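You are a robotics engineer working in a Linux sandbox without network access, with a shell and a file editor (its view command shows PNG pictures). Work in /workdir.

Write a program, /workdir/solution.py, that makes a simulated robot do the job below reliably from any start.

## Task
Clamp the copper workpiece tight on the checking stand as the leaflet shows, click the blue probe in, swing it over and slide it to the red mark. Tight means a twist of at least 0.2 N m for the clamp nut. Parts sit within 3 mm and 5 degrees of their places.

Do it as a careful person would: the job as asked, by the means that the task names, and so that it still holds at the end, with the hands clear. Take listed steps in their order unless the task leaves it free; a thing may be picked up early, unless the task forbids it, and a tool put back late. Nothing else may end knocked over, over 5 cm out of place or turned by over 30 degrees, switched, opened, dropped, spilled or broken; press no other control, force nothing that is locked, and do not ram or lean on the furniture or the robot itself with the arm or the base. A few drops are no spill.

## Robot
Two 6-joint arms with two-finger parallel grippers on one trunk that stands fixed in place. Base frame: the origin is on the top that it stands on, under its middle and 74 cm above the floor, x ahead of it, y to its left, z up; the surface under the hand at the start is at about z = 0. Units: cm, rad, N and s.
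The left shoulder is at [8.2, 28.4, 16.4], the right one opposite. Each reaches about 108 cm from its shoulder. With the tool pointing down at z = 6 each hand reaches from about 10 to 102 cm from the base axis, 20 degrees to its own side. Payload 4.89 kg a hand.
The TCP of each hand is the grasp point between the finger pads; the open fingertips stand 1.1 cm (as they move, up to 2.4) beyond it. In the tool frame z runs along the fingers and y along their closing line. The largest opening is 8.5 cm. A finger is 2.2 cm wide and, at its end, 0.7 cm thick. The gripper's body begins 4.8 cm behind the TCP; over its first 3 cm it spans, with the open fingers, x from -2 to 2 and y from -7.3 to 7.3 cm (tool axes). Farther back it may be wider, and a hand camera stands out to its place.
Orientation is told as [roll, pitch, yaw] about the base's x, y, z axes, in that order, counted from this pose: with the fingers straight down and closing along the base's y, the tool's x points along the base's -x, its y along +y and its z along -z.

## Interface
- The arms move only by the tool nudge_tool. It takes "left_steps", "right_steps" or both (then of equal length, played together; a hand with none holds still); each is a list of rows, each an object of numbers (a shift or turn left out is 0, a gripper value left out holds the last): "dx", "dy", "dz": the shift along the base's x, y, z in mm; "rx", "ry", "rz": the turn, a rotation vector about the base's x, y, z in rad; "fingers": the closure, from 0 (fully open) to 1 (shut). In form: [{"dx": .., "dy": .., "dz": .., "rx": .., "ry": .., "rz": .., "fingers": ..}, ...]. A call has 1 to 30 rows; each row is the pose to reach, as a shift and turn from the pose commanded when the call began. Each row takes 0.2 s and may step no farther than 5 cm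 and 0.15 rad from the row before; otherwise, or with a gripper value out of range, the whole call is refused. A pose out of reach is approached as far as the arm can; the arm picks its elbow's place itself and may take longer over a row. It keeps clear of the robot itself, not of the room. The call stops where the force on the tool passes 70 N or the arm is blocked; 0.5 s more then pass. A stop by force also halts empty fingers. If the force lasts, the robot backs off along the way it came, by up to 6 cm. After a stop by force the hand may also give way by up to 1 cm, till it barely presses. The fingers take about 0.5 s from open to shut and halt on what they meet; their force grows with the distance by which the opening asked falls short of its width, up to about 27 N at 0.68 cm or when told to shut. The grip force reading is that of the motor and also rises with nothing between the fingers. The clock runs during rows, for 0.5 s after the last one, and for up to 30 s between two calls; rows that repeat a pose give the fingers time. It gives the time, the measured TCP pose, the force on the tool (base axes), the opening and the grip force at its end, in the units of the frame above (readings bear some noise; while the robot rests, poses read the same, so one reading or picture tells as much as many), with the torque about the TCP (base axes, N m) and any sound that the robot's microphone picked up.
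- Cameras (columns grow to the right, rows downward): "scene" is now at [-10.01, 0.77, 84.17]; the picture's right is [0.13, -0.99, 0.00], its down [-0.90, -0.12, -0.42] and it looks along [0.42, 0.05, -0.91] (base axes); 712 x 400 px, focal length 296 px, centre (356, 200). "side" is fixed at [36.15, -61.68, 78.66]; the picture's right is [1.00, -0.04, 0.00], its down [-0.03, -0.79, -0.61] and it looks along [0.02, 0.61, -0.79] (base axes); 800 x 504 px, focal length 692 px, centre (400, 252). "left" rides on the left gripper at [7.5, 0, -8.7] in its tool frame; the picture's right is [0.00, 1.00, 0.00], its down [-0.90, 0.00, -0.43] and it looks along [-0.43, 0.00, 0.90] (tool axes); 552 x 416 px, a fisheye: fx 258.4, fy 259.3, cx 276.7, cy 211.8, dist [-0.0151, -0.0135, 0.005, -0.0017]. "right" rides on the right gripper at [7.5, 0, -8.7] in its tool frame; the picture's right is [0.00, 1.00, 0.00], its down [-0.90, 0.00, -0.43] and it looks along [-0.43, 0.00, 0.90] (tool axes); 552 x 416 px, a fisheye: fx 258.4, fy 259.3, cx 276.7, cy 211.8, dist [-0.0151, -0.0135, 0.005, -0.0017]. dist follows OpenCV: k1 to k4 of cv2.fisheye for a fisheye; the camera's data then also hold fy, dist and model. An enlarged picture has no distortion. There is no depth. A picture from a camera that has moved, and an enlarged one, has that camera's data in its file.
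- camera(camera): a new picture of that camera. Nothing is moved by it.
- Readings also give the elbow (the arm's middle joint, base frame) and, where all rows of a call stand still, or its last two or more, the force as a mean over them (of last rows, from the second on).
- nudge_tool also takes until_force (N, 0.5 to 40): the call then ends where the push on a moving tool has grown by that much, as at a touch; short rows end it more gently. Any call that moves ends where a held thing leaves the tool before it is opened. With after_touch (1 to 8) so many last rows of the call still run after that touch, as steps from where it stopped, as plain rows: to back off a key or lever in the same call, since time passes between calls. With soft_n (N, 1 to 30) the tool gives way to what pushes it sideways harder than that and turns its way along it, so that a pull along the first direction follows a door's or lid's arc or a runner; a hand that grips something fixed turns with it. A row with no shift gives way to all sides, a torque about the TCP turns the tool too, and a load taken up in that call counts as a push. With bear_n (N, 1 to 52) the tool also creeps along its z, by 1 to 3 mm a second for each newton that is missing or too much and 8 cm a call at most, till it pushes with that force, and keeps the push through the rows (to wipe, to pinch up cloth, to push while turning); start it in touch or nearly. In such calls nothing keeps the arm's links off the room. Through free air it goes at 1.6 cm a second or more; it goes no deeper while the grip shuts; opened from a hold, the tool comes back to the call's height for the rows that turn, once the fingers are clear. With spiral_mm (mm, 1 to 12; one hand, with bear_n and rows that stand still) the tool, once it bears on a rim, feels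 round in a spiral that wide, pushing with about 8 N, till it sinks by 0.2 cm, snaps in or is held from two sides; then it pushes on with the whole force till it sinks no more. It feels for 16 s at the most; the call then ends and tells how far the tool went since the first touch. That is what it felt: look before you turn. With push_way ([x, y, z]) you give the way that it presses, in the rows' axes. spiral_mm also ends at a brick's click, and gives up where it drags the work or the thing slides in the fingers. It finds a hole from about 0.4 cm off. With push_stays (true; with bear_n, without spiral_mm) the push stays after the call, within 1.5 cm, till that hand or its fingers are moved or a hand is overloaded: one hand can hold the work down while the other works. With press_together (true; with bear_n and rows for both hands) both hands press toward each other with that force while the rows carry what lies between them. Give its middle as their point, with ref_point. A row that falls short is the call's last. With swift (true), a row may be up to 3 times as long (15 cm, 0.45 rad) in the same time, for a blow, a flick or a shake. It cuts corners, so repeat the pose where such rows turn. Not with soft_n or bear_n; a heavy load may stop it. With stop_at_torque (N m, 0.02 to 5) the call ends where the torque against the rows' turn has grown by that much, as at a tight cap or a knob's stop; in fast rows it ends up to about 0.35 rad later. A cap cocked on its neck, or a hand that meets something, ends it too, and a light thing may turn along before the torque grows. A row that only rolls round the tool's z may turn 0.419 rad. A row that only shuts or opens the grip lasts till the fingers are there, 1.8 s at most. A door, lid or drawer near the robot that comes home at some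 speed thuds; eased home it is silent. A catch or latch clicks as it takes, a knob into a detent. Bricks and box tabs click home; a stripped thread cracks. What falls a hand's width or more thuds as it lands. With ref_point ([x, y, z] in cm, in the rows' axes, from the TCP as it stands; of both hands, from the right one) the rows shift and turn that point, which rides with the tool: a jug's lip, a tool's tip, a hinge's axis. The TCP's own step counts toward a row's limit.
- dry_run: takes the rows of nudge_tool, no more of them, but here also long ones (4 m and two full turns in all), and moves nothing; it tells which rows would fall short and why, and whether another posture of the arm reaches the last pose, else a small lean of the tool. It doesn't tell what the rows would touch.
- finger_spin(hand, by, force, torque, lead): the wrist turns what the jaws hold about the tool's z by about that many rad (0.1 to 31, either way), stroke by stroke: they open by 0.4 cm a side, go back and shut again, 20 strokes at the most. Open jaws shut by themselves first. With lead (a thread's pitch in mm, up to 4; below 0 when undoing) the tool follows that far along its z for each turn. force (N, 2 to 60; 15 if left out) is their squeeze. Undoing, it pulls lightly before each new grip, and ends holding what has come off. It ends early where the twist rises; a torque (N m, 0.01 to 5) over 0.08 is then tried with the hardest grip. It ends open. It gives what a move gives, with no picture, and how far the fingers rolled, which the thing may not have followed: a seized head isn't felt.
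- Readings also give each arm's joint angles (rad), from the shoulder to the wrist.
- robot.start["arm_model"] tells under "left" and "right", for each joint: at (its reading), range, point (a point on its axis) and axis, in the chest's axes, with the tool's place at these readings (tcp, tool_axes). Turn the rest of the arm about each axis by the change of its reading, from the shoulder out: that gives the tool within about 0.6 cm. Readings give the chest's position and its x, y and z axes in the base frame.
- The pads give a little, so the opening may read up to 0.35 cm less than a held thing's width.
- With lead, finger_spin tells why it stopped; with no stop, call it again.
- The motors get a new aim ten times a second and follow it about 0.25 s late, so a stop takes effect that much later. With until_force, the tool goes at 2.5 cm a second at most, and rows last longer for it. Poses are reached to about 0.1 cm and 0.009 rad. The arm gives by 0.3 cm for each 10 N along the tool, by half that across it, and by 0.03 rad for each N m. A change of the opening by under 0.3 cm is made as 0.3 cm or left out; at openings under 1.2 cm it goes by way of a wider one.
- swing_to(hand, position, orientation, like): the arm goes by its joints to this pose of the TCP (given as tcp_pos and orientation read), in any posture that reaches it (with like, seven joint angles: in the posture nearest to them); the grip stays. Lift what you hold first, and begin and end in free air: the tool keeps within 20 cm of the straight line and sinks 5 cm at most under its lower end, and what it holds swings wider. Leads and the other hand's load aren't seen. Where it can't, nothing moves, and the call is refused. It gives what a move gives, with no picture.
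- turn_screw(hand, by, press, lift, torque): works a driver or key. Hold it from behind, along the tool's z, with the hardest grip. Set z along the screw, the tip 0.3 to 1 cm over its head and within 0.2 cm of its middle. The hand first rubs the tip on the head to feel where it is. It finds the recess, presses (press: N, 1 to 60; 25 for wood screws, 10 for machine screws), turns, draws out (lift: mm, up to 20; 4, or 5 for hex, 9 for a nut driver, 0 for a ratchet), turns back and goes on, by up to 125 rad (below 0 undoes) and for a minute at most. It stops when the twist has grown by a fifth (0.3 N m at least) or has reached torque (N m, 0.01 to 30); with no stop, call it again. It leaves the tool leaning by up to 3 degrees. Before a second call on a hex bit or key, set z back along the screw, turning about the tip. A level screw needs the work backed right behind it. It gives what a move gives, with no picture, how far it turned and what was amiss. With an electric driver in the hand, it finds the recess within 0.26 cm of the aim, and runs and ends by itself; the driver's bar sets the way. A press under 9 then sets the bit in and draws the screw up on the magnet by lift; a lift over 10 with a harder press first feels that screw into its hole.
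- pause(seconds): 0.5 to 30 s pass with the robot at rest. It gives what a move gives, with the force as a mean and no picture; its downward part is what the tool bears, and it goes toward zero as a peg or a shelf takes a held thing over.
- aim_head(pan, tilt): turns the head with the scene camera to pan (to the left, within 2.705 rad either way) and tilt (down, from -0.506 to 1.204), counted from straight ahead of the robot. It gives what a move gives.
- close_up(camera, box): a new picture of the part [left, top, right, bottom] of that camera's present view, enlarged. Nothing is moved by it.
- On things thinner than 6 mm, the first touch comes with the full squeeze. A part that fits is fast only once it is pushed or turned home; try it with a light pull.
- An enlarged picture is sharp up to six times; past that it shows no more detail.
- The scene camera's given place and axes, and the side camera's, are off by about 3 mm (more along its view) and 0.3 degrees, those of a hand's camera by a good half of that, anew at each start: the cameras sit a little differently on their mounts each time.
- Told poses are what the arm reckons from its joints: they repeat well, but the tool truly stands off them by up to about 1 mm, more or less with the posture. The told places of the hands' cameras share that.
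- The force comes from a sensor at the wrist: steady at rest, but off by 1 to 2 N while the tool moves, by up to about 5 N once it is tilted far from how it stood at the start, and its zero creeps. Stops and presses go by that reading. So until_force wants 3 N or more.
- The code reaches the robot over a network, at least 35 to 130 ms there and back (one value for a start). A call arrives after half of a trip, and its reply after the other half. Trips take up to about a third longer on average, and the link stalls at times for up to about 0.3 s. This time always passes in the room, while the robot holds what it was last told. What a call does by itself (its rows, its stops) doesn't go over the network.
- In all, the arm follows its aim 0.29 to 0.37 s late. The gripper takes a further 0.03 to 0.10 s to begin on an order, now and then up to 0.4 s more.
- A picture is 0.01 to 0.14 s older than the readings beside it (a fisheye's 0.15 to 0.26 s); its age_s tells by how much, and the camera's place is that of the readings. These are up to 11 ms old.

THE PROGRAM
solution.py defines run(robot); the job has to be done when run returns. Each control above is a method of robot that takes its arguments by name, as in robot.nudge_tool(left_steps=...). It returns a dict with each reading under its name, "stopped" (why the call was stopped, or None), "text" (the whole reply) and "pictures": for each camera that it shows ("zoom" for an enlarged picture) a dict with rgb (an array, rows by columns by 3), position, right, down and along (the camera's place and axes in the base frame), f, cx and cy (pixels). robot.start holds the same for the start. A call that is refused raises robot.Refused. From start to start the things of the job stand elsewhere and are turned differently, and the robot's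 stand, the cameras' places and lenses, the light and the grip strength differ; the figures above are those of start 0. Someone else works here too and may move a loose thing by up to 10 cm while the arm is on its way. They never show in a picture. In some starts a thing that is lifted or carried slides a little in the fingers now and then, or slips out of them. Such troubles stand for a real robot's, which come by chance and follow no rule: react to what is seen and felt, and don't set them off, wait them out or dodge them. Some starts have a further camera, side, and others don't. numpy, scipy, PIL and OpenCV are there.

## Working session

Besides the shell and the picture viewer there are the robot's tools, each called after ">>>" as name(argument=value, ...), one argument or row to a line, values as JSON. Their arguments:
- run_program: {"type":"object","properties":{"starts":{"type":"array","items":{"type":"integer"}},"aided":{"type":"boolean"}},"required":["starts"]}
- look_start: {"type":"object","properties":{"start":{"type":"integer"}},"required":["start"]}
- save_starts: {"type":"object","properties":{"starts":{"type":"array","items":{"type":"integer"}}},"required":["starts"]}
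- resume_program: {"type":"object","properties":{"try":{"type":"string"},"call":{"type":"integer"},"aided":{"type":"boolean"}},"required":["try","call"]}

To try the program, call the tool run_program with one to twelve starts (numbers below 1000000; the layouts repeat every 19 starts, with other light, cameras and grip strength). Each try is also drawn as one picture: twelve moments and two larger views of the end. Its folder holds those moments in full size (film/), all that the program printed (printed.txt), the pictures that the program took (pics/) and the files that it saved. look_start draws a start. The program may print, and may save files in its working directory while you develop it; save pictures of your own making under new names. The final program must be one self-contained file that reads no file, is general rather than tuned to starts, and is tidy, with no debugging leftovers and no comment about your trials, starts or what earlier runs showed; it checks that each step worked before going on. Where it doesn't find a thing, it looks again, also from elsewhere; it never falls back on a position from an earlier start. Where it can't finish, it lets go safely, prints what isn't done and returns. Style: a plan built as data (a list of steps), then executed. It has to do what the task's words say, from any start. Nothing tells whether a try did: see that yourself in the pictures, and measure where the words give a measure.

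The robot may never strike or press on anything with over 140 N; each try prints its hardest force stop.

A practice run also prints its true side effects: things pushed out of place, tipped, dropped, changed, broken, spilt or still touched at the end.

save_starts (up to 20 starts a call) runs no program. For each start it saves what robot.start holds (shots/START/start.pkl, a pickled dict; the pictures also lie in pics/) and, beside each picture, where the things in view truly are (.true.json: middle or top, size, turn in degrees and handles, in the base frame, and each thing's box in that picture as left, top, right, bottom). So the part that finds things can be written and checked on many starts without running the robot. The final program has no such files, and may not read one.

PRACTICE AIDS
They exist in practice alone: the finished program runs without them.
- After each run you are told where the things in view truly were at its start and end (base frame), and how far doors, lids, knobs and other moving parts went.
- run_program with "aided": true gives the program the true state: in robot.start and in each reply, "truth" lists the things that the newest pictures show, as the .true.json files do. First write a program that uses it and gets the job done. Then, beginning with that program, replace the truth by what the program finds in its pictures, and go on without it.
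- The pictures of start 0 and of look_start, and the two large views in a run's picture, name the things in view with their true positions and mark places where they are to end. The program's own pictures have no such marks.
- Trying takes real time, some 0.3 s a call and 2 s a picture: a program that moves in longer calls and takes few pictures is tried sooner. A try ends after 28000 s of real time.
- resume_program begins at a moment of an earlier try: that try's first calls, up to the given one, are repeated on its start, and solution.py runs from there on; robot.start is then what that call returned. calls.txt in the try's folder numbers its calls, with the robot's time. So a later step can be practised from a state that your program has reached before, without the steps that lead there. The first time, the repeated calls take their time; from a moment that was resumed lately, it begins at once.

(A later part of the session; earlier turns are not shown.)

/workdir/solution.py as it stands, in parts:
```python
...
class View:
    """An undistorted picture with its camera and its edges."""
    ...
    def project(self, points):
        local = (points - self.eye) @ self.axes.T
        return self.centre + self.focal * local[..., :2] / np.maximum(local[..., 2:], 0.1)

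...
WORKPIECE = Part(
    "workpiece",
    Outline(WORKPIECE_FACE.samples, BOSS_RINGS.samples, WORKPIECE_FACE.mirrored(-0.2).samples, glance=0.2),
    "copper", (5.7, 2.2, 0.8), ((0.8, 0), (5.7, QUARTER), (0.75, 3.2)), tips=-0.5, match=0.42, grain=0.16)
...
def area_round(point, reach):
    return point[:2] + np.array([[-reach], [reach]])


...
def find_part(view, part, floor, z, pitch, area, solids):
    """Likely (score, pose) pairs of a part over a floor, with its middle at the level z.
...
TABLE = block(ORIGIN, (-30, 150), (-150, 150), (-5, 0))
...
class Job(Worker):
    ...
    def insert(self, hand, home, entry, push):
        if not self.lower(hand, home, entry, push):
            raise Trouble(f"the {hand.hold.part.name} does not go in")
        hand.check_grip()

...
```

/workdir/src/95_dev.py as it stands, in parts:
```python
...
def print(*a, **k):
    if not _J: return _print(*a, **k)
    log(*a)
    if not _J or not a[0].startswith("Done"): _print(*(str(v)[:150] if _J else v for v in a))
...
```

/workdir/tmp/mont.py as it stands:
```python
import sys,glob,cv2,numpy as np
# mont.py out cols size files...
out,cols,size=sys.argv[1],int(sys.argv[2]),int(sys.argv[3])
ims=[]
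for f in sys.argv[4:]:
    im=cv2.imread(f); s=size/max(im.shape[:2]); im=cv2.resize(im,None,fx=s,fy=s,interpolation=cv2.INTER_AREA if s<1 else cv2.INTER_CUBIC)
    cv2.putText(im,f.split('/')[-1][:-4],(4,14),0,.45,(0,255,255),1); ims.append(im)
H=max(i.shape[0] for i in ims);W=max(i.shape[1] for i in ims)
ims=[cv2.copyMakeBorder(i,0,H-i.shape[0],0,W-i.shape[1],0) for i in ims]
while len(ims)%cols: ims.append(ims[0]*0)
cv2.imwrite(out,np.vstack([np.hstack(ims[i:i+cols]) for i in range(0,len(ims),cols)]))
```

```bash
cd /workdir; ls runs/074_start635/pics | grep png | sort -n | awk -F_ '$1>=235 && $1<=400' | tr '\n' ' '; P=runs/074_start635/pics; python3 tmp/mont.py tmp/m.png 3 420 $P/258_zoom.png $P/272_zoom.png $P/292_zoom.png $P/298_zoom.png $P/304_zoom.png $P/312_zoom.png
```

```text
240_zoom.png 249_zoom.png 271_zoom.png 280_zoom.png 295_scene.png 296_zoom.png 297_zoom.png 298_zoom.png 299_zoom.png 300_zoom.png 301_zoom.png 302_zoom.png 310_zoom.png 331_zoom.png 338_zoom.png 344_zoom.png 352_zoom.png 367_zoom.png 373_zoom.png 380_zoom.png 388_zoom.png 397_zoom.png [ WARN:0@0.021] global loadsave.cpp:275 findDecoder imread_('runs/074_start635/pics/258_zoom.png'): can't open/read file: check file path/integrity
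Traceback (most recent call last):
  File "/workdir/tmp/mont.py", line 6, in <module>
    im=cv2.imread(f); s=size/max(im.shape[:2]); im=cv2.resize(im,None,fx=s,fy=s,interpolation=cv2.INTER_AREA if s<1 else cv2.INTER_CUBIC)
                                 ^^^^^^^^
AttributeError: 'NoneType' object has no attribute 'shape'
```

View /workdir/tmp/m.png

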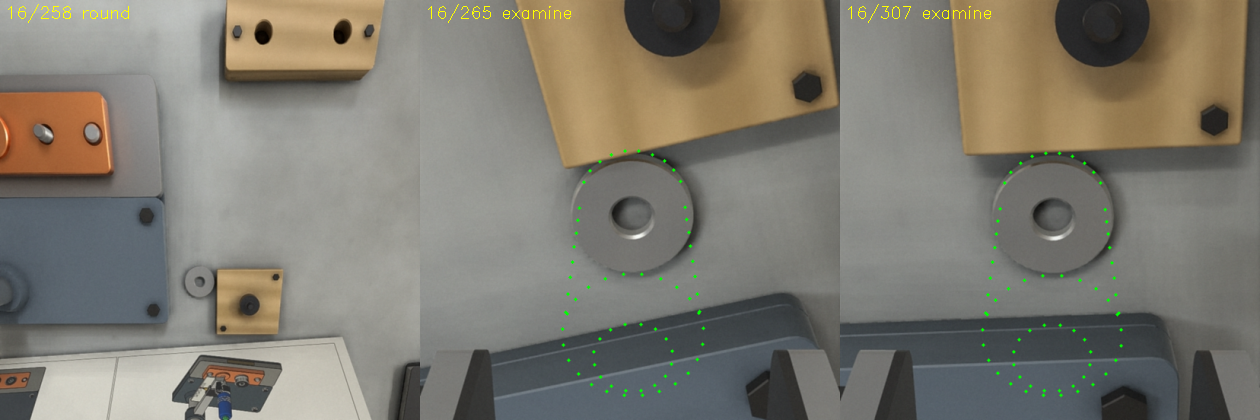

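```bash
cd /workdir; P=runs/074_start635/pics; python3 tmp/mont.py tmp/m.png 3 480 $P/280_zoom.png $P/296_zoom.png $P/310_zoom.png $P/331_zoom.png $P/338_zoom.png $P/344_zoom.png
```

```text
(no output)
```

View /workdir/tmp/m.png

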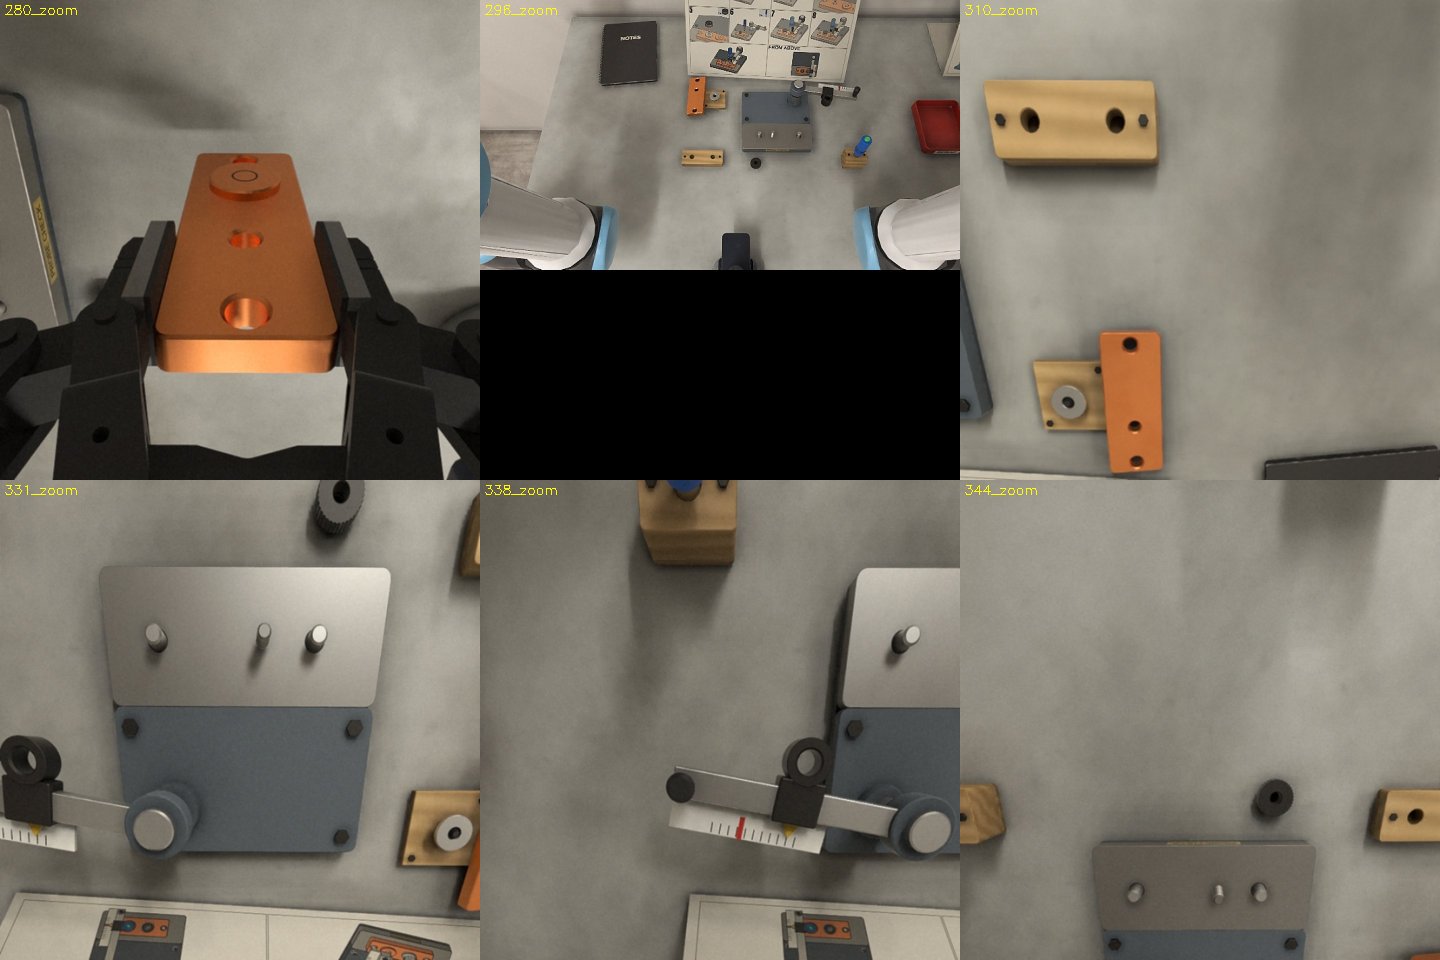

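```bash
cd /workdir; cat src/10_geometry.py src/20_vision.py src/25_room.py
```

```text
"""Clamp the workpiece on the checking stand, and set the probe to the red mark.

The parts are found by their outlines, first with the head's camera and then from
close by with a hand's. The steps are listed in PLAN, at the end of the file.
"""

import re
from dataclasses import dataclass
from functools import cached_property
from itertools import chain

import cv2
import numpy as np
from scipy.optimize import least_squares
from scipy.spatial.transform import Rotation

UP = np.array([0.0, 0.0, 1.0])
QUARTER = np.pi / 2


# ---------------------------------------------------------------- geometry
# A pose is [x, y, z, yaw, pitch]: cm in the base frame, a turn about the
# vertical, then a lean about the turned y axis (a hand's closing line).

def pose_of(position, yaw=0.0, pitch=0.0):
    return np.array([*position, yaw, pitch], float)


def axes_of(pose):
    """The rotation matrix of a pose, or of each in an array of poses."""
    pose = np.asarray(pose, float)
    cy, sy = np.cos(pose[..., 3]), np.sin(pose[..., 3])
    cp, sp = np.cos(pose[..., 4]), np.sin(pose[..., 4])
    cells = [cy * cp, -sy, cy * sp, sy * cp, cy, sy * sp, -sp, 0 * sp, cp]
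    return np.stack(cells, -1).reshape(pose.shape[:-1] + (3, 3))


def point_on(pose, local):
    """Points given in a pose's own axes, in the base frame."""
    return pose[:3] + np.asarray(local, float) @ axes_of(pose).T


def shifted(pose, shift):
    """The pose, or each in an array of poses, shifted along the base's axes."""
    return np.concatenate([pose[..., :3] + shift, pose[..., 3:]], -1)


def moved(pose, local):
    """The pose shifted along its own axes."""
    return shifted(pose, axes_of(pose) @ local)


def backed(pose, distance):
    return moved(pose, (0, 0, distance))


def at_height(pose, z):
    return pose_of((*pose[:2], z), *pose[3:])


def subdivided(path, step, turn):
    """Poses along a path, at most that far apart, resting once at each corner."""
    poses = []
    for start, end in zip(path, path[1:]):
        change = end - start
        count = max(np.linalg.norm(change[:3]) / step, np.hypot(*change[3:]) / turn)
        poses += list(np.linspace(start, end, int(count) + 2))
    return np.array(poses[1:])


def unit(vectors):
    return vectors / (np.linalg.norm(vectors, axis=-1, keepdims=True) + 1e-9)


def wrapped(angle, period=2 * np.pi):
    return (angle + period / 2) % period - period / 2


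def grid(pose, **offsets):
    """All poses made by adding these offsets (x, y, z, yaw, pitch) to one."""
    ranges = [offsets.get(k, [0.0]) for k in ("x", "y", "z", "yaw", "pitch")]
    return pose + np.stack(np.meshgrid(*ranges, indexing="ij"), -1).reshape(-1, 5)


def with_yaws(places, yaws, pitch=0.0):
    poses = np.zeros((len(places), len(yaws), 5))
    poses[..., :3], poses[..., 3], poses[..., 4] = places[:, None], yaws, pitch
    return poses.reshape(-1, 5)


def around(reach, step):
    count = int(round(reach / step))
    return np.arange(-count, count + 1) * step


# ------------------------------------------------------------------ vision
# A thing is found by laying its outline over the edges in a picture. An
# outline is an array of samples, each a point, the edge's direction there
# and a normal that has to face the camera for the edge to show.

def ring(radius, z, centre=(0, 0), facing=(0, 1), count=16):
    """A level circle; facing is its normal as (outward, upward)."""
    angle = (np.arange(count) + 0.5) * 2 * np.pi / count
    out = np.stack([np.cos(angle), np.sin(angle), 0 * angle], 1)
    return np.stack([radius * out + [*centre, z], np.cross(UP, out),
                     facing[0] * out + facing[1] * UP], 1)


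def line(start, end, facing=(0, 0, 1), count=8):
    start, end = np.array(start, float), np.array(end, float)
    points = start + np.outer((np.arange(count) + 0.5) / count, end - start)
    return np.stack(np.broadcast_arrays(points, unit(end - start), facing), 1)


def flanks(radius, low, high, count=8):
    """The two silhouette lines of a cylinder."""
    return np.vstack([line((0, y, low), (0, y, high), (1, 0, 0), count)
                      for y in (-radius, radius)])


def shading(radius, low, high, count=10):
    """Lines of light and shade along a cylinder, which show when it is seen from the side."""
    return np.vstack([line((radius * np.cos(a), radius * np.sin(a), low),
                           (radius * np.cos(a), radius * np.sin(a), high), (1, 0, -1), count)
                      for a in (-0.64, -0.2, 0.2, 0.64)])


def rectangle(x0, x1, y0, y1, z, corner=0.5, count=8):
    """A level rectangle without its rounded corners."""
    return np.vstack(
        [line((x, y0 + corner, z), (x, y1 - corner, z), count=count) for x in (x0, x1)]
        + [line((x0 + corner, y, z), (x1 - corner, y, z), count=count) for y in (y0, y1)])


class Outline:
    def __init__(self, *edges, turned=False, glance=0.0):
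        """A turned body looks alike from all round: its x axis faces the eye.

        A face that is seen at a flatter angle than glance shows no edges.
        """
        self.samples = np.vstack(edges)
        self.turned, self.glance = turned, glance

    def above(self, z):
        """The outline of a thing that is hidden up to that level."""
        return Outline(self.samples[self.samples[:, 0, 2] > z], turned=self.turned, glance=self.glance)

    def mirrored(self, z):
        """The outline's mirror image about that level."""
        return Outline(self.samples * [1, 1, -1] + np.outer((2 * z, 0, 0), UP), turned=self.turned)

    def placed(self, poses, eye):
        """Points, directions and visibility for each of the poses."""
        axes = axes_of(poses)
        if self.turned:
            side = unit(np.cross(axes[..., 2], eye - poses[:, :3]))
            axes = np.stack([np.cross(side, axes[..., 2]), side, axes[..., 2]], -1)
        moved = self.samples.reshape(-1, 3) @ axes.transpose(0, 2, 1)
        points = moved[:, 0::3] + poses[:, None, :3]
        facing = np.einsum("nmk,nmk->nm", moved[:, 2::3], eye - points)
        return points, moved[:, 1::3], facing > self.glance * np.linalg.norm(eye - poses[:, None, :3], axis=2)


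class View:
    """An undistorted picture with its camera and its edges."""

    def __init__(self, picture, mount=np.zeros(6)):
        self.picture = picture
        self.rgb = np.asarray(picture["rgb"], np.float32)
        self.focal = picture["f"]
        self.centre = np.array([picture["cx"], picture["cy"]])
        self.fields = {}
        self.correct(mount)

    def correct(self, mount):
        """Allow for the shift and turn of the camera on its mount."""
        self.mount = mount  #DEV
        told = np.array([self.picture[k] for k in ("right", "down", "along")])
        self.eye = self.picture["position"] + mount[:3] @ told
        self.axes = Rotation.from_rotvec(mount[3:]).as_matrix() @ told

    def project(self, points):
        local = (points - self.eye) @ self.axes.T
        return self.centre + self.focal * local[..., :2] / np.maximum(local[..., 2:], 0.1)

    def on_level(self, pixels, z):
        """Where the rays through these pixels meet the level z."""
        rays = self.axes[2] + (pixels - self.centre) / self.focal @ self.axes[:2]
        return self.eye + rays * (z - self.eye[2]) / rays[..., 2:]

    def pixels_per_cm(self, point):
        return self.focal / ((point - self.eye) @ self.axes[2])

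    def sample(self, image, pixels):
        """The image's values at these pixels, zero outside it."""
        flat = pixels.reshape(-1, 2).astype(np.float32)
        maps = np.pad(flat, ((0, 256 - len(flat) % 256), (0, 0))).reshape(-1, 256, 2)
        values = cv2.remap(image, maps, None, cv2.INTER_LINEAR).reshape((-1,) + image.shape[2:])
        return values[:len(flat)].reshape(pixels.shape[:-1] + image.shape[2:])

    @cached_property
    def colours(self):
        """A mask for each kind of colour, judged against the grey of the table."""
        rgb = cv2.blur(self.rgb, (3, 3)) + 1
        light = rgb.mean(2)
        tint = rgb / light[..., None]
        tint /= np.median(tint[np.ptp(tint, axis=2) < 0.3], axis=0)
        warm = tint[..., 0] - tint[..., 2]
        green = tint[..., 1] - (tint[..., 0] + tint[..., 2]) / 2
        light = light / np.median(light)
        lit, glare = light > 0.25, rgb[..., 0] > np.where(warm > 0.1, 240, 251)
        masks = {
            "copper": glare | lit & (warm > 0.65) & (green < -0.03) & (green > -0.35),
            "wood": lit & (warm > 0.3) & (warm < 0.85) & (green > -0.02),
            "red": (warm > 0.55) & (green < -0.33),
            "yellow": lit & (warm > 0.6) & (green > 0.1),
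            "blue": warm < -0.85,
            "slate": lit & (warm < -0.1) & (warm > -0.42),
            "black": light < 0.52,
            "steel": (light > 0.35) & (abs(warm) < 0.25),
        }
        return {name: mask.astype(np.float32) for name, mask in masks.items()}

    def uncovered(self, solids):
        """A mask of the picture without the silhouettes of these solids."""
        mask = np.ones(self.rgb.shape[:2], np.float32)
        for solid in solids:
            corners = solid.corners()
            if ((corners - self.eye) @ self.axes[2]).max() > 3:
                pixels = np.clip(self.project(corners), -20000, 20000).astype(np.int32)
                cv2.fillConvexPoly(mask, cv2.convexHull(pixels), 0)
        return mask

    def edges(self, blur):
        """Per pixel, the edge's doubled direction; weak edges count fully."""
        blur = round(max(blur, 0.8), 1)
        if blur not in self.fields:
            mix = np.array([[1, 1, 1], [0.7, 0, -0.7], [-0.4, 0.8, -0.4]], np.float32)
            smooth = cv2.GaussianBlur(self.rgb @ mix.T / 3, (0, 0), blur)
            gy, gx = np.gradient(smooth, axis=(0, 1))
            energy = (gx * gx + gy * gy).sum(2)
            noise = 3 * np.median(energy) + (0.3 / blur) ** 2
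            level = cv2.GaussianBlur(energy, (0, 0), 1.5 * blur) + 0.25 * energy + noise
            field = np.dstack([(gx * gx - gy * gy).sum(2), 2 * (gx * gy).sum(2)])
            self.fields[blur] = (field / level[..., None]).astype(np.float32)
        return self.fields[blur]

    @cached_property
    def streaks(self):
        """Per pixel, by how much a narrow streak near it outshines its sides."""
        scale = self.pixels_per_cm(self.on_level(np.array(self.rgb.shape[1::-1]) / 2, 1))
        wide, near = (cv2.getStructuringElement(cv2.MORPH_ELLIPSE, (int(size * scale) | 1,) * 2)
                      for size in (1.3, 0.5))
        light = cv2.blur(self.rgb.mean(2), (3, 3)) + 5
        return cv2.dilate(light / cv2.morphologyEx(light, cv2.MORPH_OPEN, wide) - 1, near)

    def gleam(self, poses):
        """How brightly a steel rod at each pose shines along its length, from 0 to 1."""
        points = poses[:, None, :3] + around(1.0, 0.5)[:, None] * axes_of(poses)[:, None, :, 2]
        return np.clip(self.sample(self.streaks, self.project(points)).min(1), 0, 1)

    def trace(self, outline, poses):
        """Pixels, normals in the picture and visibility of an outline."""
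        points, directions, shown = outline.placed(poses, self.eye)
        pixels = self.project(points)
        along = unit(self.project(points + 0.01 * directions) - pixels)
        return pixels, along[..., ::-1] * [1, -1], shown

    def agreement(self, pixels, normals, blur):
        field = self.sample(self.edges(blur), pixels)
        nx, ny = normals[..., 0], normals[..., 1]
        return field[..., 0] * (nx * nx - ny * ny) + field[..., 1] * 2 * nx * ny

    def score(self, outline, poses, grain):
        """How well each pose fits, about 0 to 1, for edges blurred by grain cm."""
        poses = np.atleast_2d(poses)
        blur = grain * self.pixels_per_cm(poses[:, :3].mean(0))
        scores = []
        for first in range(0, len(poses), 2000):
            pixels, normals, shown = self.trace(outline, poses[first:first + 2000])
            total = (self.agreement(pixels, normals, blur) * shown).sum(1)
            scores.append(total / np.maximum(shown.sum(1), 1))
        return np.concatenate(scores)

    def snap(self, outline, pose, grain):
        """For each sample of the outline, the nearest edge across it."""
        blur = max(grain * self.pixels_per_cm(pose[:3]), 0.8)
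        pixels, normals, shown = (a[0] for a in self.trace(outline, pose[None]))
        steps = np.linspace(-3, 3, 49)
        across = pixels[:, None] + normals[:, None] * steps[:, None] * blur
        profile = self.agreement(across, normals[:, None], blur)
        peak = (profile * np.exp(-steps ** 2 / 10)).argmax(1)
        near = np.maximum(profile, 0) ** 2 * (abs(steps - steps[peak, None]) < 1.1)
        offset = near @ steps / (near.sum(1) + 1e-6) * blur
        weight = np.clip(profile[np.arange(len(peak)), peak], 0, 1) * shown / blur
        return pixels + normals * offset[:, None], normals * weight[:, None]


def fit(sightings, start, spread, grains):
    """Adjust values till the outlines lie on their edges.

    sightings(values) lists (view, outline, pose); spread is how far each
    value may plausibly be off, zero for one that is known.
    """
    start, spread = np.array(start, float), np.array(spread, float)

    def misfit(free, targets):
        rests = [free]
        for (view, outline, pose), (edge, pull) in zip(sightings(start + free * spread), targets):
            pixels = view.project(outline.placed(pose[None], view.eye)[0][0])
            gap = 2 * ((pixels - edge) * pull).sum(1)
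            rests.append(np.sign(gap) * np.sqrt(np.log1p(gap ** 2)))
        return np.concatenate(rests)

    free = np.zeros(len(start))
    for grain in grains:
        targets = [view.snap(outline, pose, grain)
                   for view, outline, pose in sightings(start + free * spread)]
        free = least_squares(misfit, free, args=(targets,), method="lm", max_nfev=200).x
    return start + free * spread


# --------------------------------------------------------------- clearance
# Obstacles are solids; a hand is a set of balls, each [x, y, z, radius].

OPEN = 8.52


@dataclass(eq=False)
class Solid:
    """A box in its pose's axes, widened all round by a radius."""
    pose: np.ndarray
    half: tuple
    radius: float = 0.0

    def distance(self, points):
        past = abs((points - self.pose[:3]) @ axes_of(self.pose)) - self.half
        flat = (np.linalg.norm(np.maximum(past[..., :2], 0), axis=-1)
                + np.minimum(past[..., :2].max(-1), 0) - self.radius)
        upright = past[..., 2]
        return (np.hypot(np.maximum(flat, 0), np.maximum(upright, 0))
                + np.minimum(np.maximum(flat, upright), 0))

    def top(self):
        return self.corners()[:, 2].max()

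    def is_under(self, points):
        """Whether each point is over this (level) solid."""
        return self.distance(points * [1, 1, 0] + self.pose[2] * UP) < 0

    def corners(self):
        angle = (np.arange(24) + 0.5) * np.pi / 6
        out = np.stack([np.cos(angle), np.sin(angle), np.arange(24) - 11.5], 1)
        return point_on(self.pose, np.sign(out) * self.half + self.radius * out * [1, 1, 0])


def block(frame, xs, ys, zs, radius=0.0):
    spans = np.array([xs, ys, zs], float)
    return Solid(moved(frame, spans.mean(1)), np.ptp(spans, axis=1) / 2, radius)


def post(frame, centre, radius, low, high):
    return block(frame, centre[:1] * 2, centre[1:] * 2, (low, high), radius)


def gaps(balls, solids):
    """For each set of balls, its least distance from each of the solids."""
    return np.stack([(solid.distance(balls[..., :3]) - balls[..., 3]).min(-1)
                     for solid in solids], -1)


def sight_lines(eyes, point):
    """For each of the eyes, points (as balls) along its way to a point."""
    centres = point + np.arange(1.5, 16, 0.7)[:, None] * unit(eyes - point)[:, None]
    return np.pad(centres, ((0, 0), (0, 0), (0, 1)))


def finger_reach(width):
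    """How far the fingertips stand beyond the TCP at this opening."""
    return np.interp(width, (0, 1.24, 2.56, 4.24, 5.9, OPEN), (2.41, 2.44, 2.38, 2.23, 1.91, 1.1))


def gripper_balls(width):
    """The gripper and its camera in the hand's axes, z toward the wrist."""
    tip, inner = -finger_reach(width), width / 2
    finger = [(x, inner + 0.38, tip + z, 0.42) for x in (-0.72, 0, 0.72) for z in (0.42, 1.2, 2)]
    finger += [(x, inner + 0.85, tip + z, 0.5) for x in (-0.4, 0.4) for z in (1.1, 1.9)]
    finger += [(x, inner + 0.7, tip + 3, 0.7) for x in (-0.5, 0.5)]
    finger += [(x, inner + 0.7, tip + 4.7, 0.9) for x in (-1.1, 1.1)]
    finger += [(0, inner + 1.7, tip + 4.8, 1.4), (0, inner / 2 + 3, 5.2, 1.7),
               (0, 5.1, 7.5, 1.8), (0, 1.6, 5.4, 2.0), (0, 2, 8, 2.6)]
    body = [(0, 0, 11, 4.3), (0, 0, 15, 4.2), (0, 0, 19, 4.5), (-4.5, 0, 13, 2), (-7.6, 0, 9.8, 2.8)]
    body += [(*point, 1.1) for point in ring(3.4, 8.8, count=12)[:, 0]]
    return np.vstack([finger, np.multiply(finger, [1, -1, 1, 1]), body])
```

```bash
cd /workdir; cat > tmp/t_635.py <<'E'
import sys,json,glob,numpy as np,cv2
sys.path.insert(0,'/workdir')
from solution import *
np.set_printoptions(precision=2,suppress=True)
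def load(p):
    d=json.load(open(p+'.json')); d={k:(np.array(v) if isinstance(v,list) else v) for k,v in d.items()}
    d['rgb']=cv2.imread(p+'.png')[...,::-1]; return View(d)
T=np.array([45.1,10.2,1.0])
for f in sorted(glob.glob('runs/074_start635/pics/*_zoom.png'),key=lambda s:int(s.split('/')[-1].split('_')[0])):
    n=int(f.split('/')[-1].split('_')[0])
    if not 290<n<520: continue
    v=load(f[:-4])
    px=v.project(T[None])[0]
    if not (0<px[0]<v.rgb.shape[1] and 0<px[1]<v.rgb.shape[0]): continue
    print(n,v.eye)
    for z,pitch in WORKPIECE.rests:
        r=find_part(v,WORKPIECE,TABLE,z,pitch,area_round(T,4),[])
        print('   ',pitch,[(round(float(s),2),p) for s,p in sorted(r,key=lambda x:-x[0])[:2]])
E
python3 tmp/t_635.py
```

```text
296 [-9.68  0.   84.42]
    0 [(0.51, array([45.96, 10.4 ,  0.8 , -3.16,  0.  ])), (0.51, array([45.95, 10.4 ,  0.8 ,  3.12,  0.  ]))]
    1.5707963267948966 [(0.15, array([42.05, 10.7 ,  5.7 ,  0.26,  1.57])), (0.15, array([42.38,  8.25,  5.7 ,  1.34,  1.57]))]
    3.2 [(0.53, array([45.58, 10.33,  0.75, -0.03,  3.2 ])), (0.32, array([46.03, 10.4 ,  0.75,  3.11,  3.2 ]))]
300 [-9.68  0.   84.42]
    0 [(0.47, array([45.91, 10.41,  0.8 , -3.17,  0.  ])), (0.4, array([45.71, 10.23,  0.8 , -3.17,  0.  ]))]
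    1.5707963267948966 [(0.13, array([41.59,  9.63,  5.7 ,  0.48,  1.57])), (0.12, array([42.07,  8.26,  5.7 ,  1.33,  1.57]))]
    3.2 [(0.46, array([45.54, 10.25,  0.75, -0.04,  3.2 ])), (0.46, array([45.54, 10.24,  0.75, -0.04,  3.2 ]))]
302 [-9.68  0.   84.42]
    0 [(0.38, array([45.89, 10.38,  0.8 ,  3.11,  0.  ])), (0.38, array([45.9 , 10.37,  0.8 ,  3.11,  0.  ]))]
    1.5707963267948966 [(0.15, array([42.23, 12.3 ,  5.7 ,  1.4 ,  1.57])), (0.12, array([41.74, 12.28,  5.7 ,  1.39,  1.57]))]
    3.2 [(0.33, array([45.63, 10.34,  0.75,  6.23,  3.2 ])), (0.28, array([45.55, 10.14,  0.75, -0.02,  3.2 ]))]
310 [35.07 15.35 30.76]
    0 [(0.49, array([45.11, 10.01,  0.8 , -3.16,  0.  ])), (0.38, array([45.14, 10.02,  0.8 , -0.02,  0.  ]))]
    1.5707963267948966 [(0.09, array([45.19, 11.82,  5.7 ,  1.82,  1.57])), (0.09, array([45.18, 11.83,  5.7 ,  1.83,  1.57]))]
    3.2 [(0.58, array([45.03, 10.05,  0.75,  3.14,  3.2 ])), (0.58, array([45.02, 10.05,  0.75,  3.14,  3.2 ]))]
352 [38.9   5.89 30.81]
    0 [(0.53, array([44.94, 10.26,  0.8 ,  3.1 ,  0.  ])), (0.52, array([44.94, 10.24,  0.8 , -3.18,  0.  ]))]
    1.5707963267948966 [(0.13, array([41.44, 11.41,  5.7 , -1.61,  1.57])), (0.12, array([41.47, 11.4 ,  5.7 , -1.72,  1.57]))]
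    3.2 [(0.6, array([44.87, 10.2 ,  0.75, -0.03,  3.2 ])), (0.52, array([44.93, 10.18,  0.75,  3.09,  3.2 ]))]
388 [38.99  5.93 30.86]
    0 [(0.56, array([44.98, 10.28,  0.8 ,  3.11,  0.  ])), (0.55, array([44.97, 10.3 ,  0.8 , -3.18,  0.  ]))]
    1.5707963267948966 [(0.12, array([41.48, 11.97,  5.7 ,  1.54,  1.57])), (0.1, array([41.58, 11.81,  5.7 ,  1.39,  1.57]))]
    3.2 [(0.57, array([44.9 , 10.24,  0.75, -0.03,  3.2 ])), (0.56, array([44.99, 10.3 ,  0.75,  3.11,  3.2 ]))]
428 [39.02 21.87 30.76]
    0 [(0.44, array([45.03,  9.9 ,  0.8 , -3.16,  0.  ])), (0.32, array([45.03,  9.9 ,  0.8 , -0.01,  0.  ]))]
    1.5707963267948966 [(0.24, array([41.39, 12.06,  5.7 ,  1.58,  1.57])), (0.24, array([41.38, 12.06,  5.7 ,  1.58,  1.57]))]
    3.2 [(0.5, array([44.96, 10.04,  0.75, -0.04,  3.2 ])), (0.49, array([44.95, 10.03,  0.75,  3.16,  3.2 ]))]
480 [54.96 21.83 30.83]
    0 [(0.39, array([44.85,  9.9 ,  0.8 , -3.16,  0.  ])), (0.29, array([47.92,  9.9 ,  0.8 ,  0.02,  0.  ]))]
    1.5707963267948966 [(0.15, array([45.24, 13.53,  5.7 ,  1.68,  1.57])), (0.15, array([49.56, 11.92,  5.7 ,  1.6 ,  1.57]))]
    3.2 [(0.44, array([44.8 , 10.03,  0.75, -0.04,  3.2 ])), (0.42, array([44.83, 10.06,  0.75,  6.23,  3.2 ]))]
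515 [-9.68  0.   84.42]
    0 [(0.51, array([45.95, 10.39,  0.8 ,  3.13,  0.  ])), (0.51, array([45.97, 10.41,  0.8 , -3.16,  0.  ]))]
    1.5707963267948966 [(0.16, array([42.47,  8.27,  5.7 ,  1.33,  1.57])), (0.16, array([42.47,  8.27,  5.7 ,  1.33,  1.57]))]
    3.2 [(0.53, array([45.58, 10.32,  0.75, -0.03,  3.2 ])), (0.53, array([45.59, 10.34,  0.75,  6.25,  3.2 ]))]
519 [-9.68  0.   84.42]
    0 [(0.47, array([45.91, 10.4 ,  0.8 , -3.17,  0.  ])), (0.43, array([45.86, 10.34,  0.8 , -3.15,  0.  ]))]
    1.5707963267948966 [(0.15, array([41.59,  9.63,  5.7 ,  0.47,  1.57])), (0.14, array([42.06,  8.26,  5.7 ,  1.32,  1.57]))]
    3.2 [(0.45, array([45.54, 10.25,  0.75, -0.04,  3.2 ])), (0.33, array([45.55, 10.35,  0.75,  6.22,  3.2 ]))]
```

```bash
cd /workdir; cat src/50_hand.py; sed -n 1,140p src/70_job.py; cat src/90_plan.py
```

```text
# ---------------------------------------------------------------- the hands

class Trouble(Exception):
    """Something that the job needs could not be done."""


class OutOfReach(Trouble):
    """A part is not to be found, or no hand gets at it."""


@dataclass
class Hold:
    """A part between the fingers, with its pose in the hand's axes.

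    The flat pads leave that pose no yaw but none or half a turn.
    """
    part: Part
    local: np.ndarray
    span: float

    @classmethod
    def between(cls, hand_pose, part, pose):
        flip = np.pi * (part.has_heading(pose) and np.cos(pose[3] - hand_pose[3]) < 0)
        offset = (pose[:3] - hand_pose[:3]) @ axes_of(hand_pose) * [1, 0, 1]
        lean = pose[4] - np.cos(flip) * hand_pose[4]
        local = pose_of(offset, flip, wrapped(lean, np.pi * (2 - part.two_ended)))
        return cls(part, local, part.spans(pose, hand_pose))

    def is_straight(self):
        """Whether the part stands well enough along the fingers to be fitted."""
        return (abs(self.local[[0, 4]]) < self.part.play).all()

    def pivoted(self, pitch):
        """The part's pose, if it has turned to that pitch about the spot where it is pinched."""
        pinch, flip = -1.7 * UP, self.local[3]
        turned = pose_of(pinch, 0, (pitch - self.local[4]) * np.cos(flip))
        return pose_of(point_on(turned, self.local[:3] - pinch), flip, pitch)

    def seen_in(self, view, hand_pose):
        """The part's pose in the fingers as a view shows it: it may have sunk, or even turned."""
        outline = self.part.detail or self.part.outline

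        def best(trials, grain, toll):
            strays = np.linalg.norm((trials - self.pivoted(trials[0, 4]))[:, [0, 2]], axis=1)
            scores = view.score(outline, carried(hand_pose, trials), grain)
            return best_of(zip(scores - toll * strays, trials))

        def fitted(start, spread, grains, toll):
            local = fit(lambda v: [(view, outline, carried(hand_pose, v))], start, spread, grains)
            return best(local[None], 0.03, toll)

        unmoved, down = grid(self.local, x=around(0.09, 0.03), y=around(0.18, 0.03)), -UP @ axes_of(hand_pose)
        gripped = self.balls()[:, 2].max() + finger_reach(self.span)
        dropped = np.vstack([shifted(unmoved, drop * down) for drop in np.arange(0, max(gripped, 0.1), 0.05)])
        score, sunk = fitted(best(dropped, 0.035, 0)[1], [0.05, 0.05, 0.15, 0, 0.005], (0.035, 0.03), 0)
        shifts = dict(x=around(1, 0.1), y=[0, sunk[1]], z=around(1.2, 0.1))
        trials = [best(grid(self.pivoted(pitch), **shifts), 0.06, 0.16)
                  for pitch in self.local[4] + around(0.6, 0.03)]
        trials.sort(key=lambda pair: -pair[0])
        rival, askew = best_of(fitted(start, [0.3, 0.05, 0.3, 0, 0.1], (0.07, 0.05, 0.03), 0.16)
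                               for _, start in trials[:8])
        differs = np.linalg.norm((askew - sunk) * [0.4, 0, 0.4, 0, max(self.part.half)]) > 0.2
        log("hold", self.part.name, self.local, "sunk", score, sunk - self.local, "askew", rival, askew - self.local, differs)  #DEV
        return (askew if differs and rival > 1.18 * score else sunk) * [1, 0, 1, 1, 1]

    def hand_poses(self, seat):
        """The poses of the hand that hold the part in that seat."""
        flip, lean = self.local[3:]
        yaws = seat[3] - flip + (LAPS if self.part.has_heading(seat) else ANY_YAW)
        if self.part.outline.turned:
            seat = pose_of(seat[:3], seat[3], np.copysign(seat[4], lean))
        poses = with_yaws(seat[None, :3], yaws, np.cos(flip) * wrapped(seat[4] - lean))
        return moved(poses, -self.local[:3])

    def hand_pose(self, seat, yaw):
        """That one of them which is turned most nearly to this yaw."""
        poses = self.hand_poses(seat)
        return poses[abs(poses[:, 3] - yaw).argmin()]

    def balls(self):
        spans = [np.linspace(-half, half, int(half) + 2) for half in self.part.half]
        points = np.stack(np.meshgrid(*spans), -1).reshape(-1, 3)
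        return np.pad(point_on(self.local, points), ((0, 0), (0, 1)))


def carried(hand_pose, local):
    """The pose of a held part in the base frame, or of each in an array of them."""
    angles = local[..., 3:] + hand_pose[3:] * np.cos(local[..., 3:4] * [0, 1])
    return np.concatenate([point_on(hand_pose, local[..., :3]), angles], -1)


class Hand:
    """One arm with its gripper and camera."""

    CAMERA = np.array([-7.5, 0, 8.7])
    CAMERA_AXES = np.array([[0, 1, 0], [0.903, 0, 0.43], [0.43, 0, -0.903]])
    GIVE = np.array([0.015, 0.015, 0.03])   # cm for each newton

    def __init__(self, robot, name, sounds):
        self.robot, self.name, self.sounds = robot, name, sounds
        self.side = 1 if name == "left" else -1
        self.lens = robot.start["pictures"][name]
        self.base = np.add(robot.start["arm_model"][name]["point"][0], robot.start["chest position"])
        self.mount = np.zeros(6)
        self.stand = None   # the stand's pose as this hand sees it
        self.hold = None
        self.way_out = UP   # the direction from which it has come to its place
        self.way_back = []  # its last route, reversed
        self.read(robot.start)

    def read(self, reply):
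        def reading(key):
            return np.array(reply[f"{self.name}_{key}"])

        self.stopped, self.text = reply["stopped"], reply["text"]
        self.sounds += re.findall(r"\w+", " ".join(re.findall(r"heard: (.*)", self.text)))
        self.force, self.width = reading("contact_force"), float(reading("grip_width"))
        self.axes = Rotation.from_euler("xyz", reading("orientation")).as_matrix()
        joints = reading("joint angles")
        wound = self.side * (joints[6] - joints[0])
        yaw = wound + wrapped(np.arctan2(-self.axes[0, 1], self.axes[1, 1]) - wound)
        self.pose = pose_of(reading("tcp_pos"), yaw, np.arctan2(-self.axes[2, 0], self.axes[2, 2]))

    def heading(self, poses):
        """The direction in which the arm points when the hand is at these poses."""
        out = poses[:, :3] + 24.2 * axes_of(poses)[..., 2] - self.base
        aside = np.arcsin(np.minimum(13.4 / np.hypot(out[:, 0], out[:, 1]), 1))
        return np.arctan2(out[:, 1], out[:, 0]) + self.side * aside

    def balls(self, poses, width, loaded=False):
        """The gripper, the three wrist joints and maybe the load at each pose."""
        local = gripper_balls(width)
        if loaded and self.hold:
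            local = np.vstack([local, self.hold.balls()])
        axes, heading = axes_of(poses), self.heading(poses)
        across = np.stack([-np.sin(heading), np.cos(heading), 0 * heading], 1)
        third = poses[:, :3] + 24.2 * axes[..., 2]
        second = third - 10 * unit(np.cross(across, axes[..., 2]))
        wrist = np.stack([third, second, second + self.side * 12.7 * across], 1)
        centres = np.hstack([poses[:, None, :3] + local[:, :3] @ axes.transpose(0, 2, 1), wrist])
        radii = np.broadcast_to([*local[:, 3], 6.5, 6.5, 6.5], centres.shape[:2])
        return np.dstack([centres, radii])

    def rows_to(self, poses):
        turns = Rotation.from_matrix(axes_of(poses) @ self.axes.T).as_rotvec()
        long_way = turns[:, 2] * (poses[:, 3] - self.pose[3]) < -0.5
        turns[long_way] -= 2 * np.pi * unit(turns[long_way])
        return [dict(zip(("dx", "dy", "dz", "rx", "ry", "rz"), row.tolist()))
                for row in np.hstack([10 * (poses[:, :3] - self.pose[:3]), turns])]

    def nudge(self, rows, **options):
        self.read(self.robot.nudge_tool(**{self.name + "_steps": rows}, **options))

    def dry_run(self, path):
        rows = self.rows_to(subdivided([self.pose, *path], 40, 1.2))
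        return self.robot.dry_run(**{self.name + "_steps": rows})["text"]

    def can_follow(self, path):
        return "every row is in reach" in self.dry_run(path)

    def may_reach(self, pose):
        return "no clear posture" not in self.dry_run([pose])

    def follow(self, path, step=None, **options):
        """Move through these poses; tells whether the hand got to the end."""
        step = step or (2.5 if self.hold else 4.0)
        return self.play(subdivided([self.pose, *path], step, 0.032 * max(step, 2)), **options)

    def play(self, poses, **options):
        for first in range(0, len(poses), 20):
            leg = poses[first:first + 20]
            self.nudge(self.rows_to(leg), **options)
            miss = abs(self.pose - leg[-1])
            if self.stopped or miss[:3].max() > 0.6 or miss[3:].max() > 0.05:
                return False
        return True

    def settle(self, pose):
        """Go to a pose nearby, in free air, and get there exactly."""
        for _ in range(4):
            miss = abs(self.pose - pose)
            if miss[:3].max() < 0.025 and miss[3:].max() < 0.003:
                break
            self.follow([pose], 1.0, until_force=15)
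            if self.stopped:
                raise Trouble(f"the {self.name} hand has met something")

    def feel(self, pose, force=4.0, step=0.3):
        """Move gently toward a pose, stopping at a touch; tells how far it fell short."""
        self.follow([pose], step, until_force=force)
        return np.linalg.norm(self.pose[:3] - pose[:3])

    def press(self, force, **options):
        self.nudge([{}] * 8, bear_n=force, push_way=[0, 0, -1], **options)

    def bear_down(self, force, low_enough):
        """Press for as long as the hand keeps sinking."""
        for _ in range(6):
            level = self.pose[2]
            self.press(force)
            if not low_enough < self.pose[2] < level - 0.25:
                break

    def ease(self, free_force):
        """Give way to whatever pushes harder than it did in free air."""
        for _ in range(3):
            push = self.force - free_force
            if np.linalg.norm(push) < 2.5:
                break
            self.follow([shifted(self.pose, push * self.GIVE)])

    def open_to(self, width):
        self.nudge([{"fingers": float(np.clip(1 - width / OPEN, 0, 1))}])

    def shut(self):
        self.open_to(0)
        self.wait()

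    def spin(self, angle, squeeze, torque):
        """Screw on what is between the fingers; tells the twist that stopped it, if any."""
        self.read(self.robot.finger_spin(hand=self.name, by=angle, force=squeeze, torque=torque,
                                         lead=THREAD_LEAD))
        log("spin text", [l for l in self.text.split("\n") if not l.startswith(("left", "right", "chest", "clock", "head"))], truth(NUT), self.pose[2])  #DEV
        slipped = re.search(r"at about ([\d.]+) N m", self.text)
        return float(slipped[1]) if slipped else torque * ("rose to the torque" in self.text)

    def is_empty(self):
        return self.width < 0.4

    def spans(self, width):
        return abs(self.width - width) < 0.45

    def check_grip(self):
        if not self.spans(self.hold.span):
            raise Trouble(f"the {self.hold.part.name} has slipped in the fingers")

    def wait(self):
        self.read(self.robot.pause(seconds=0.5))

    def look(self, point, radius):
        """An enlarged picture of what lies within that radius of a point."""
        self.wait()
        lens = self.lens
        ray = self.CAMERA_AXES @ ((point - self.pose[:3]) @ self.axes - self.CAMERA)
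        angle = np.arctan2(np.hypot(*ray[:2]), ray[2])
        bent = angle * np.polyval([*lens["dist"][::-1], 1], angle ** 2)
        middle = np.array([lens["cx"], lens["cy"]]) + lens["f"] * bent * unit(ray[:2])
        reach = lens["f"] * np.arctan(radius / np.linalg.norm(ray))
        return enlarged(self.robot, self.name, lens, middle - reach, middle + reach, self.mount)


def enlarged(robot, camera, picture, low, high, mount):
    """A new view of the part of a camera's picture between two corners."""
    size = np.array(np.shape(picture["rgb"])[1::-1])
    box = np.concatenate([np.clip(low, 0, size - 20), np.clip(high, 20, size)]).astype(int)
    return View(robot.close_up(camera=camera, box=box.tolist())["pictures"]["zoom"], mount)


def head_views(robot, mount, areas):
    """An enlarged picture of each of these areas of the table, from the head."""
    robot.aim_head(pan=0.0, tilt=1.1)
    robot.pause(seconds=0.5)
    whole = View(robot.camera(camera="scene")["pictures"]["scene"])
    corners = [whole.project(np.array([(x, y, 1) for x in area[:, 0] for y in area[:, 1]])) for area in areas]
    return [enlarged(robot, "scene", whole.picture, box.min(0), box.max(0), mount) for box in corners]


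# ----------------------------------------------------------------- the job

FIRM_TWIST = 0.38       # N m
SWING_SLACK = 0.015     # rad
SWUNG_ASIDE = 0.35      # rad


@dataclass
class Seat:
    """Where a part goes on the stand, and how it goes in."""
    part: Part
    spot: tuple     # its middle once it is in
    entry: float    # how far it goes in after it first meets its counterpart
    push: float     # N
    yaw: float = 0.0

    def on(self, frame):
        """The part's pose in the seat, if the spot is given in this frame."""
        return moved(frame, self.spot) + [0, 0, 0, self.yaw, 0]


class Job(Worker):
    """The steps of the job."""

    twist = 0.0     # the most that the nut has been felt to take
    upset = False   # whether a step has gone wrong and left the hands anyhow

    def get_bearings(self):
        """Find the stand and the leaflet, and gauge each camera on the stand."""
        for hand in self.hands:
            hand.follow([at_height(hand.pose, max(hand.pose[2], 42))])
        for hand in self.hands:
            hand.follow([pose_of(np.multiply(LOOKOUT, (1, hand.side, 1)))])
        overview, = head_views(self.robot, np.zeros(6), [OVERVIEW])
        views = chain([overview], (hand.look(np.mean(AREA, 0) @ np.eye(2, 3), 40) for hand in self.hands))
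        view = next((view for view in views if self.bench.find_fixtures(view)), None)
        if view is None:
            raise Trouble("the checking stand and the leaflet are not to be seen")
        self.bench.swing = self.bench.find_swing_arm(view)[1][3] - self.bench.stand[3]
        for hand in self.hands_for(self.bench.stand):
            self.gauge_hand(hand)

        def sighting(mount):
            overview.correct(mount)
            return [(overview, STAND, self.bench.stand)]

        self.head_mount = fit(sighting, np.zeros(6), [0.3, 0.3, 0.5] + [0.005] * 3, (0.35, 0.2, 0.15))
        overview.correct(self.head_mount)
        self.bench.swing = self.bench.find_swing_arm(view)[1][3] - self.bench.stand[3]
        log("bearings", self.bench.stand, self.bench.leaflet, np.degrees(self.bench.swing))  #DEV

    def gauge_hand(self, hand):
        """Views of the stand from several sides tell its pose and the camera's mount."""
        stand, views = self.bench.stand, []
        for yaw, z in ((0, 26), (1.5, 17.5), (0, 17.5), (-1.5, 17.5)):
            if self.travel(hand, pose_of(point_on(stand, (-5.5, 0, z)), yaw * hand.side)):
                views.append(hand.look(point_on(stand, (-3.5, 0, PLATE_TOP)), 11))

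        def sightings(values):
            for view in views:
                view.correct(values[5:])
            return [(view, STAND, values[:5]) for view in views]

        if len(views) < 3:
            raise Trouble(f"the {hand.name} hand cannot look at the stand")
        values = fit(sightings, [*stand, *hand.mount], [0.5, 0.5, 0, 0.02, 0, 0.2, 0.2, 0.25] + [0.004] * 3,
                     (0.3, 0.2, 0.12, 0.07, 0.04))
        scores = [view.score(outline, pose, 0.04)[0] for view, outline, pose in sightings(values)]
        log("gauge", hand.name, values[:5], values[5:8], 1000 * values[8:], np.array(scores))  #DEV
        if min(scores) < 0.5:
            raise Trouble(f"the {hand.name} camera does not show the stand clearly")
        self.bench.stand = hand.stand = values[:5]
        hand.mount = values[5:]

    def bring(self, part, seat_of, height):
        """Fetch a part and hold it at this height over its seat, with a straight grip.

        Returns the hand and its pose for the part in the seat.
        """
        for _ in range(6):
            hand = self.pick_up(part)
            if hand.hold.is_straight():
                home = self.carry_over(hand, seat_of(hand), height, self.bench.solids())
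                hand.check_grip()
                if home is not None and hand.hold.is_straight():
                    return hand, home
            self.set_down(hand)
        raise Trouble(f"the {part.name} cannot be held straight over its place")

    def insert(self, hand, home, entry, push):
        if not self.lower(hand, home, entry, push):
            raise Trouble(f"the {hand.hold.part.name} does not go in")
        hand.check_grip()

    def sees_in_seat(self, hand, part, seat, proud=0.0):
        """Whether the part is in its seat, or up to that much higher; seen from several sides if need be."""
        outline = part.outline.above(PLATE_TOP - seat[2])
        spread = [0.05, 0.05, 0.3, 0.02 * part.has_heading(seat), 0]
        for pose in hand.pose + np.outer((0, 0.9, -0.9), (0, 0, 0, 1, 0)):
            if np.allclose(pose, hand.pose) or self.travel(hand, pose):
                view = hand.look(seat[:3], max(part.half) + 2)
                score, seen = best_of(polished(view, outline, shifted(seat, z * UP), spread, 0.1)
                                      for z in np.arange(0, proud + 0.1, 0.3))
                log("seated", part.name, score, seen - seat)  #DEV
                note("seated", view, part=part.name, hand=hand.pose, pose=seat)  #DEV
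                miss = seen[:3] - seat[:3] - np.clip(seen[2] - seat[2], 0, proud) * UP
                if score > part.match and np.linalg.norm(miss) < 0.24 + 0.02 * part.half[2]:
                    return True
        return False

    def check_seat(self, hand, part, seat):
        if not self.sees_in_seat(hand, part, seat):
            self.lose_track(seat)
            raise Trouble(f"the {part.name} is not in its place")
        self.bench.note_fitted(part, seat)

    def has_fallen_in(self, part, seat, proud=0.0):
        """Whether a part that was lost near its seat turns out to be in it."""
        bench = self.bench
        if bench.lost_at is None or np.linalg.norm(bench.lost_at[:2] - seat[:2]) > 5:
            return False
        over = pose_of(seat[:3] + (part.half[2] + 9) * UP)
        hand = next((hand for hand in self.hands_for(seat) if self.travel(hand, over)), None)
        if hand:
            hand.open_to(6)
            if self.sees_in_seat(hand, part, seat, proud):
                bench.note_fitted(part, seat)
                bench.lost_at = None
                return True
        return False

    def fit_part(self, seat):
        if self.has_fallen_in(seat.part, seat.on(self.bench.stand)):
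            return
        hand, home = self.bring(seat.part, lambda hand: seat.on(hand.stand), seat.entry + 2)
        self.insert(hand, home, seat.entry, seat.push)
        self.let_go(hand)
        self.check_seat(hand, seat.part, seat.on(hand.stand))

    def screw_on(self, seat):
# ---------------------------------------------------------------- the plan

PLAN = [
    ("find the checking stand", Job.get_bearings),
    ("put in the first pin", Job.fit_part, Seat(PIN, (*HOLES[0], 2.1), entry=1.4, push=12)),
    ("put in the second pin", Job.fit_part, Seat(PIN, (*HOLES[1], 2.1), entry=1.4, push=12)),
    ("lay the workpiece on the pins", Job.fit_part,
     Seat(WORKPIECE, (*np.mean(HOLES, 0), 2.8), entry=2.3, push=12, yaw=-QUARTER)),
    ("put the washer on the stud", Job.fit_part, Seat(WASHER, (*STUD, 3.4), entry=1.1, push=5)),
    ("screw the nut on", Job.screw_on, Seat(NUT, (*STUD, 4.35), entry=0.68, push=5)),
    ("tighten the nut", Job.tighten, 0.2),
    ("put the probe in its socket", Job.click_in, Seat(PROBE, (*SOCKET, 9.8), entry=5.0, push=23)),
    ("see that the probe has clicked in", Job.press_home, 28),
    ("swing the probe over", Job.swing_home),
    ("slide the probe to the red mark", Job.slide_to_mark),
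    ("see that the probe is still in", Job.press_home, 28),
    ("clear the hands", Job.clear_hands),
]
ATTEMPTS = 8


def attempt(job, title, action, *arguments):
    """Carry out one step, trying again after a mishap; tells whether it is done."""
    for _ in range(ATTEMPTS):
        try:
            if job.upset:
                job.recover()
            action(job, *arguments)
            print(f"Done: {title}.")
            return True
        except (Trouble, job.robot.Refused, ValueError, cv2.error) as trouble:
            print(f"Setback while trying to {title}: {trouble}.")
            job.upset = True
    return False


def run(robot):
    job = Job(robot)
    dev_start(job)  #DEV
    for number, step in enumerate(PLAN):
        if not attempt(job, *step):
            attempt(job, *PLAN[-1])
            print("Not done:", "; ".join(title for title, *_ in PLAN[number:-1] or [step]) + ".")
            return
    print("The job is done.")
```

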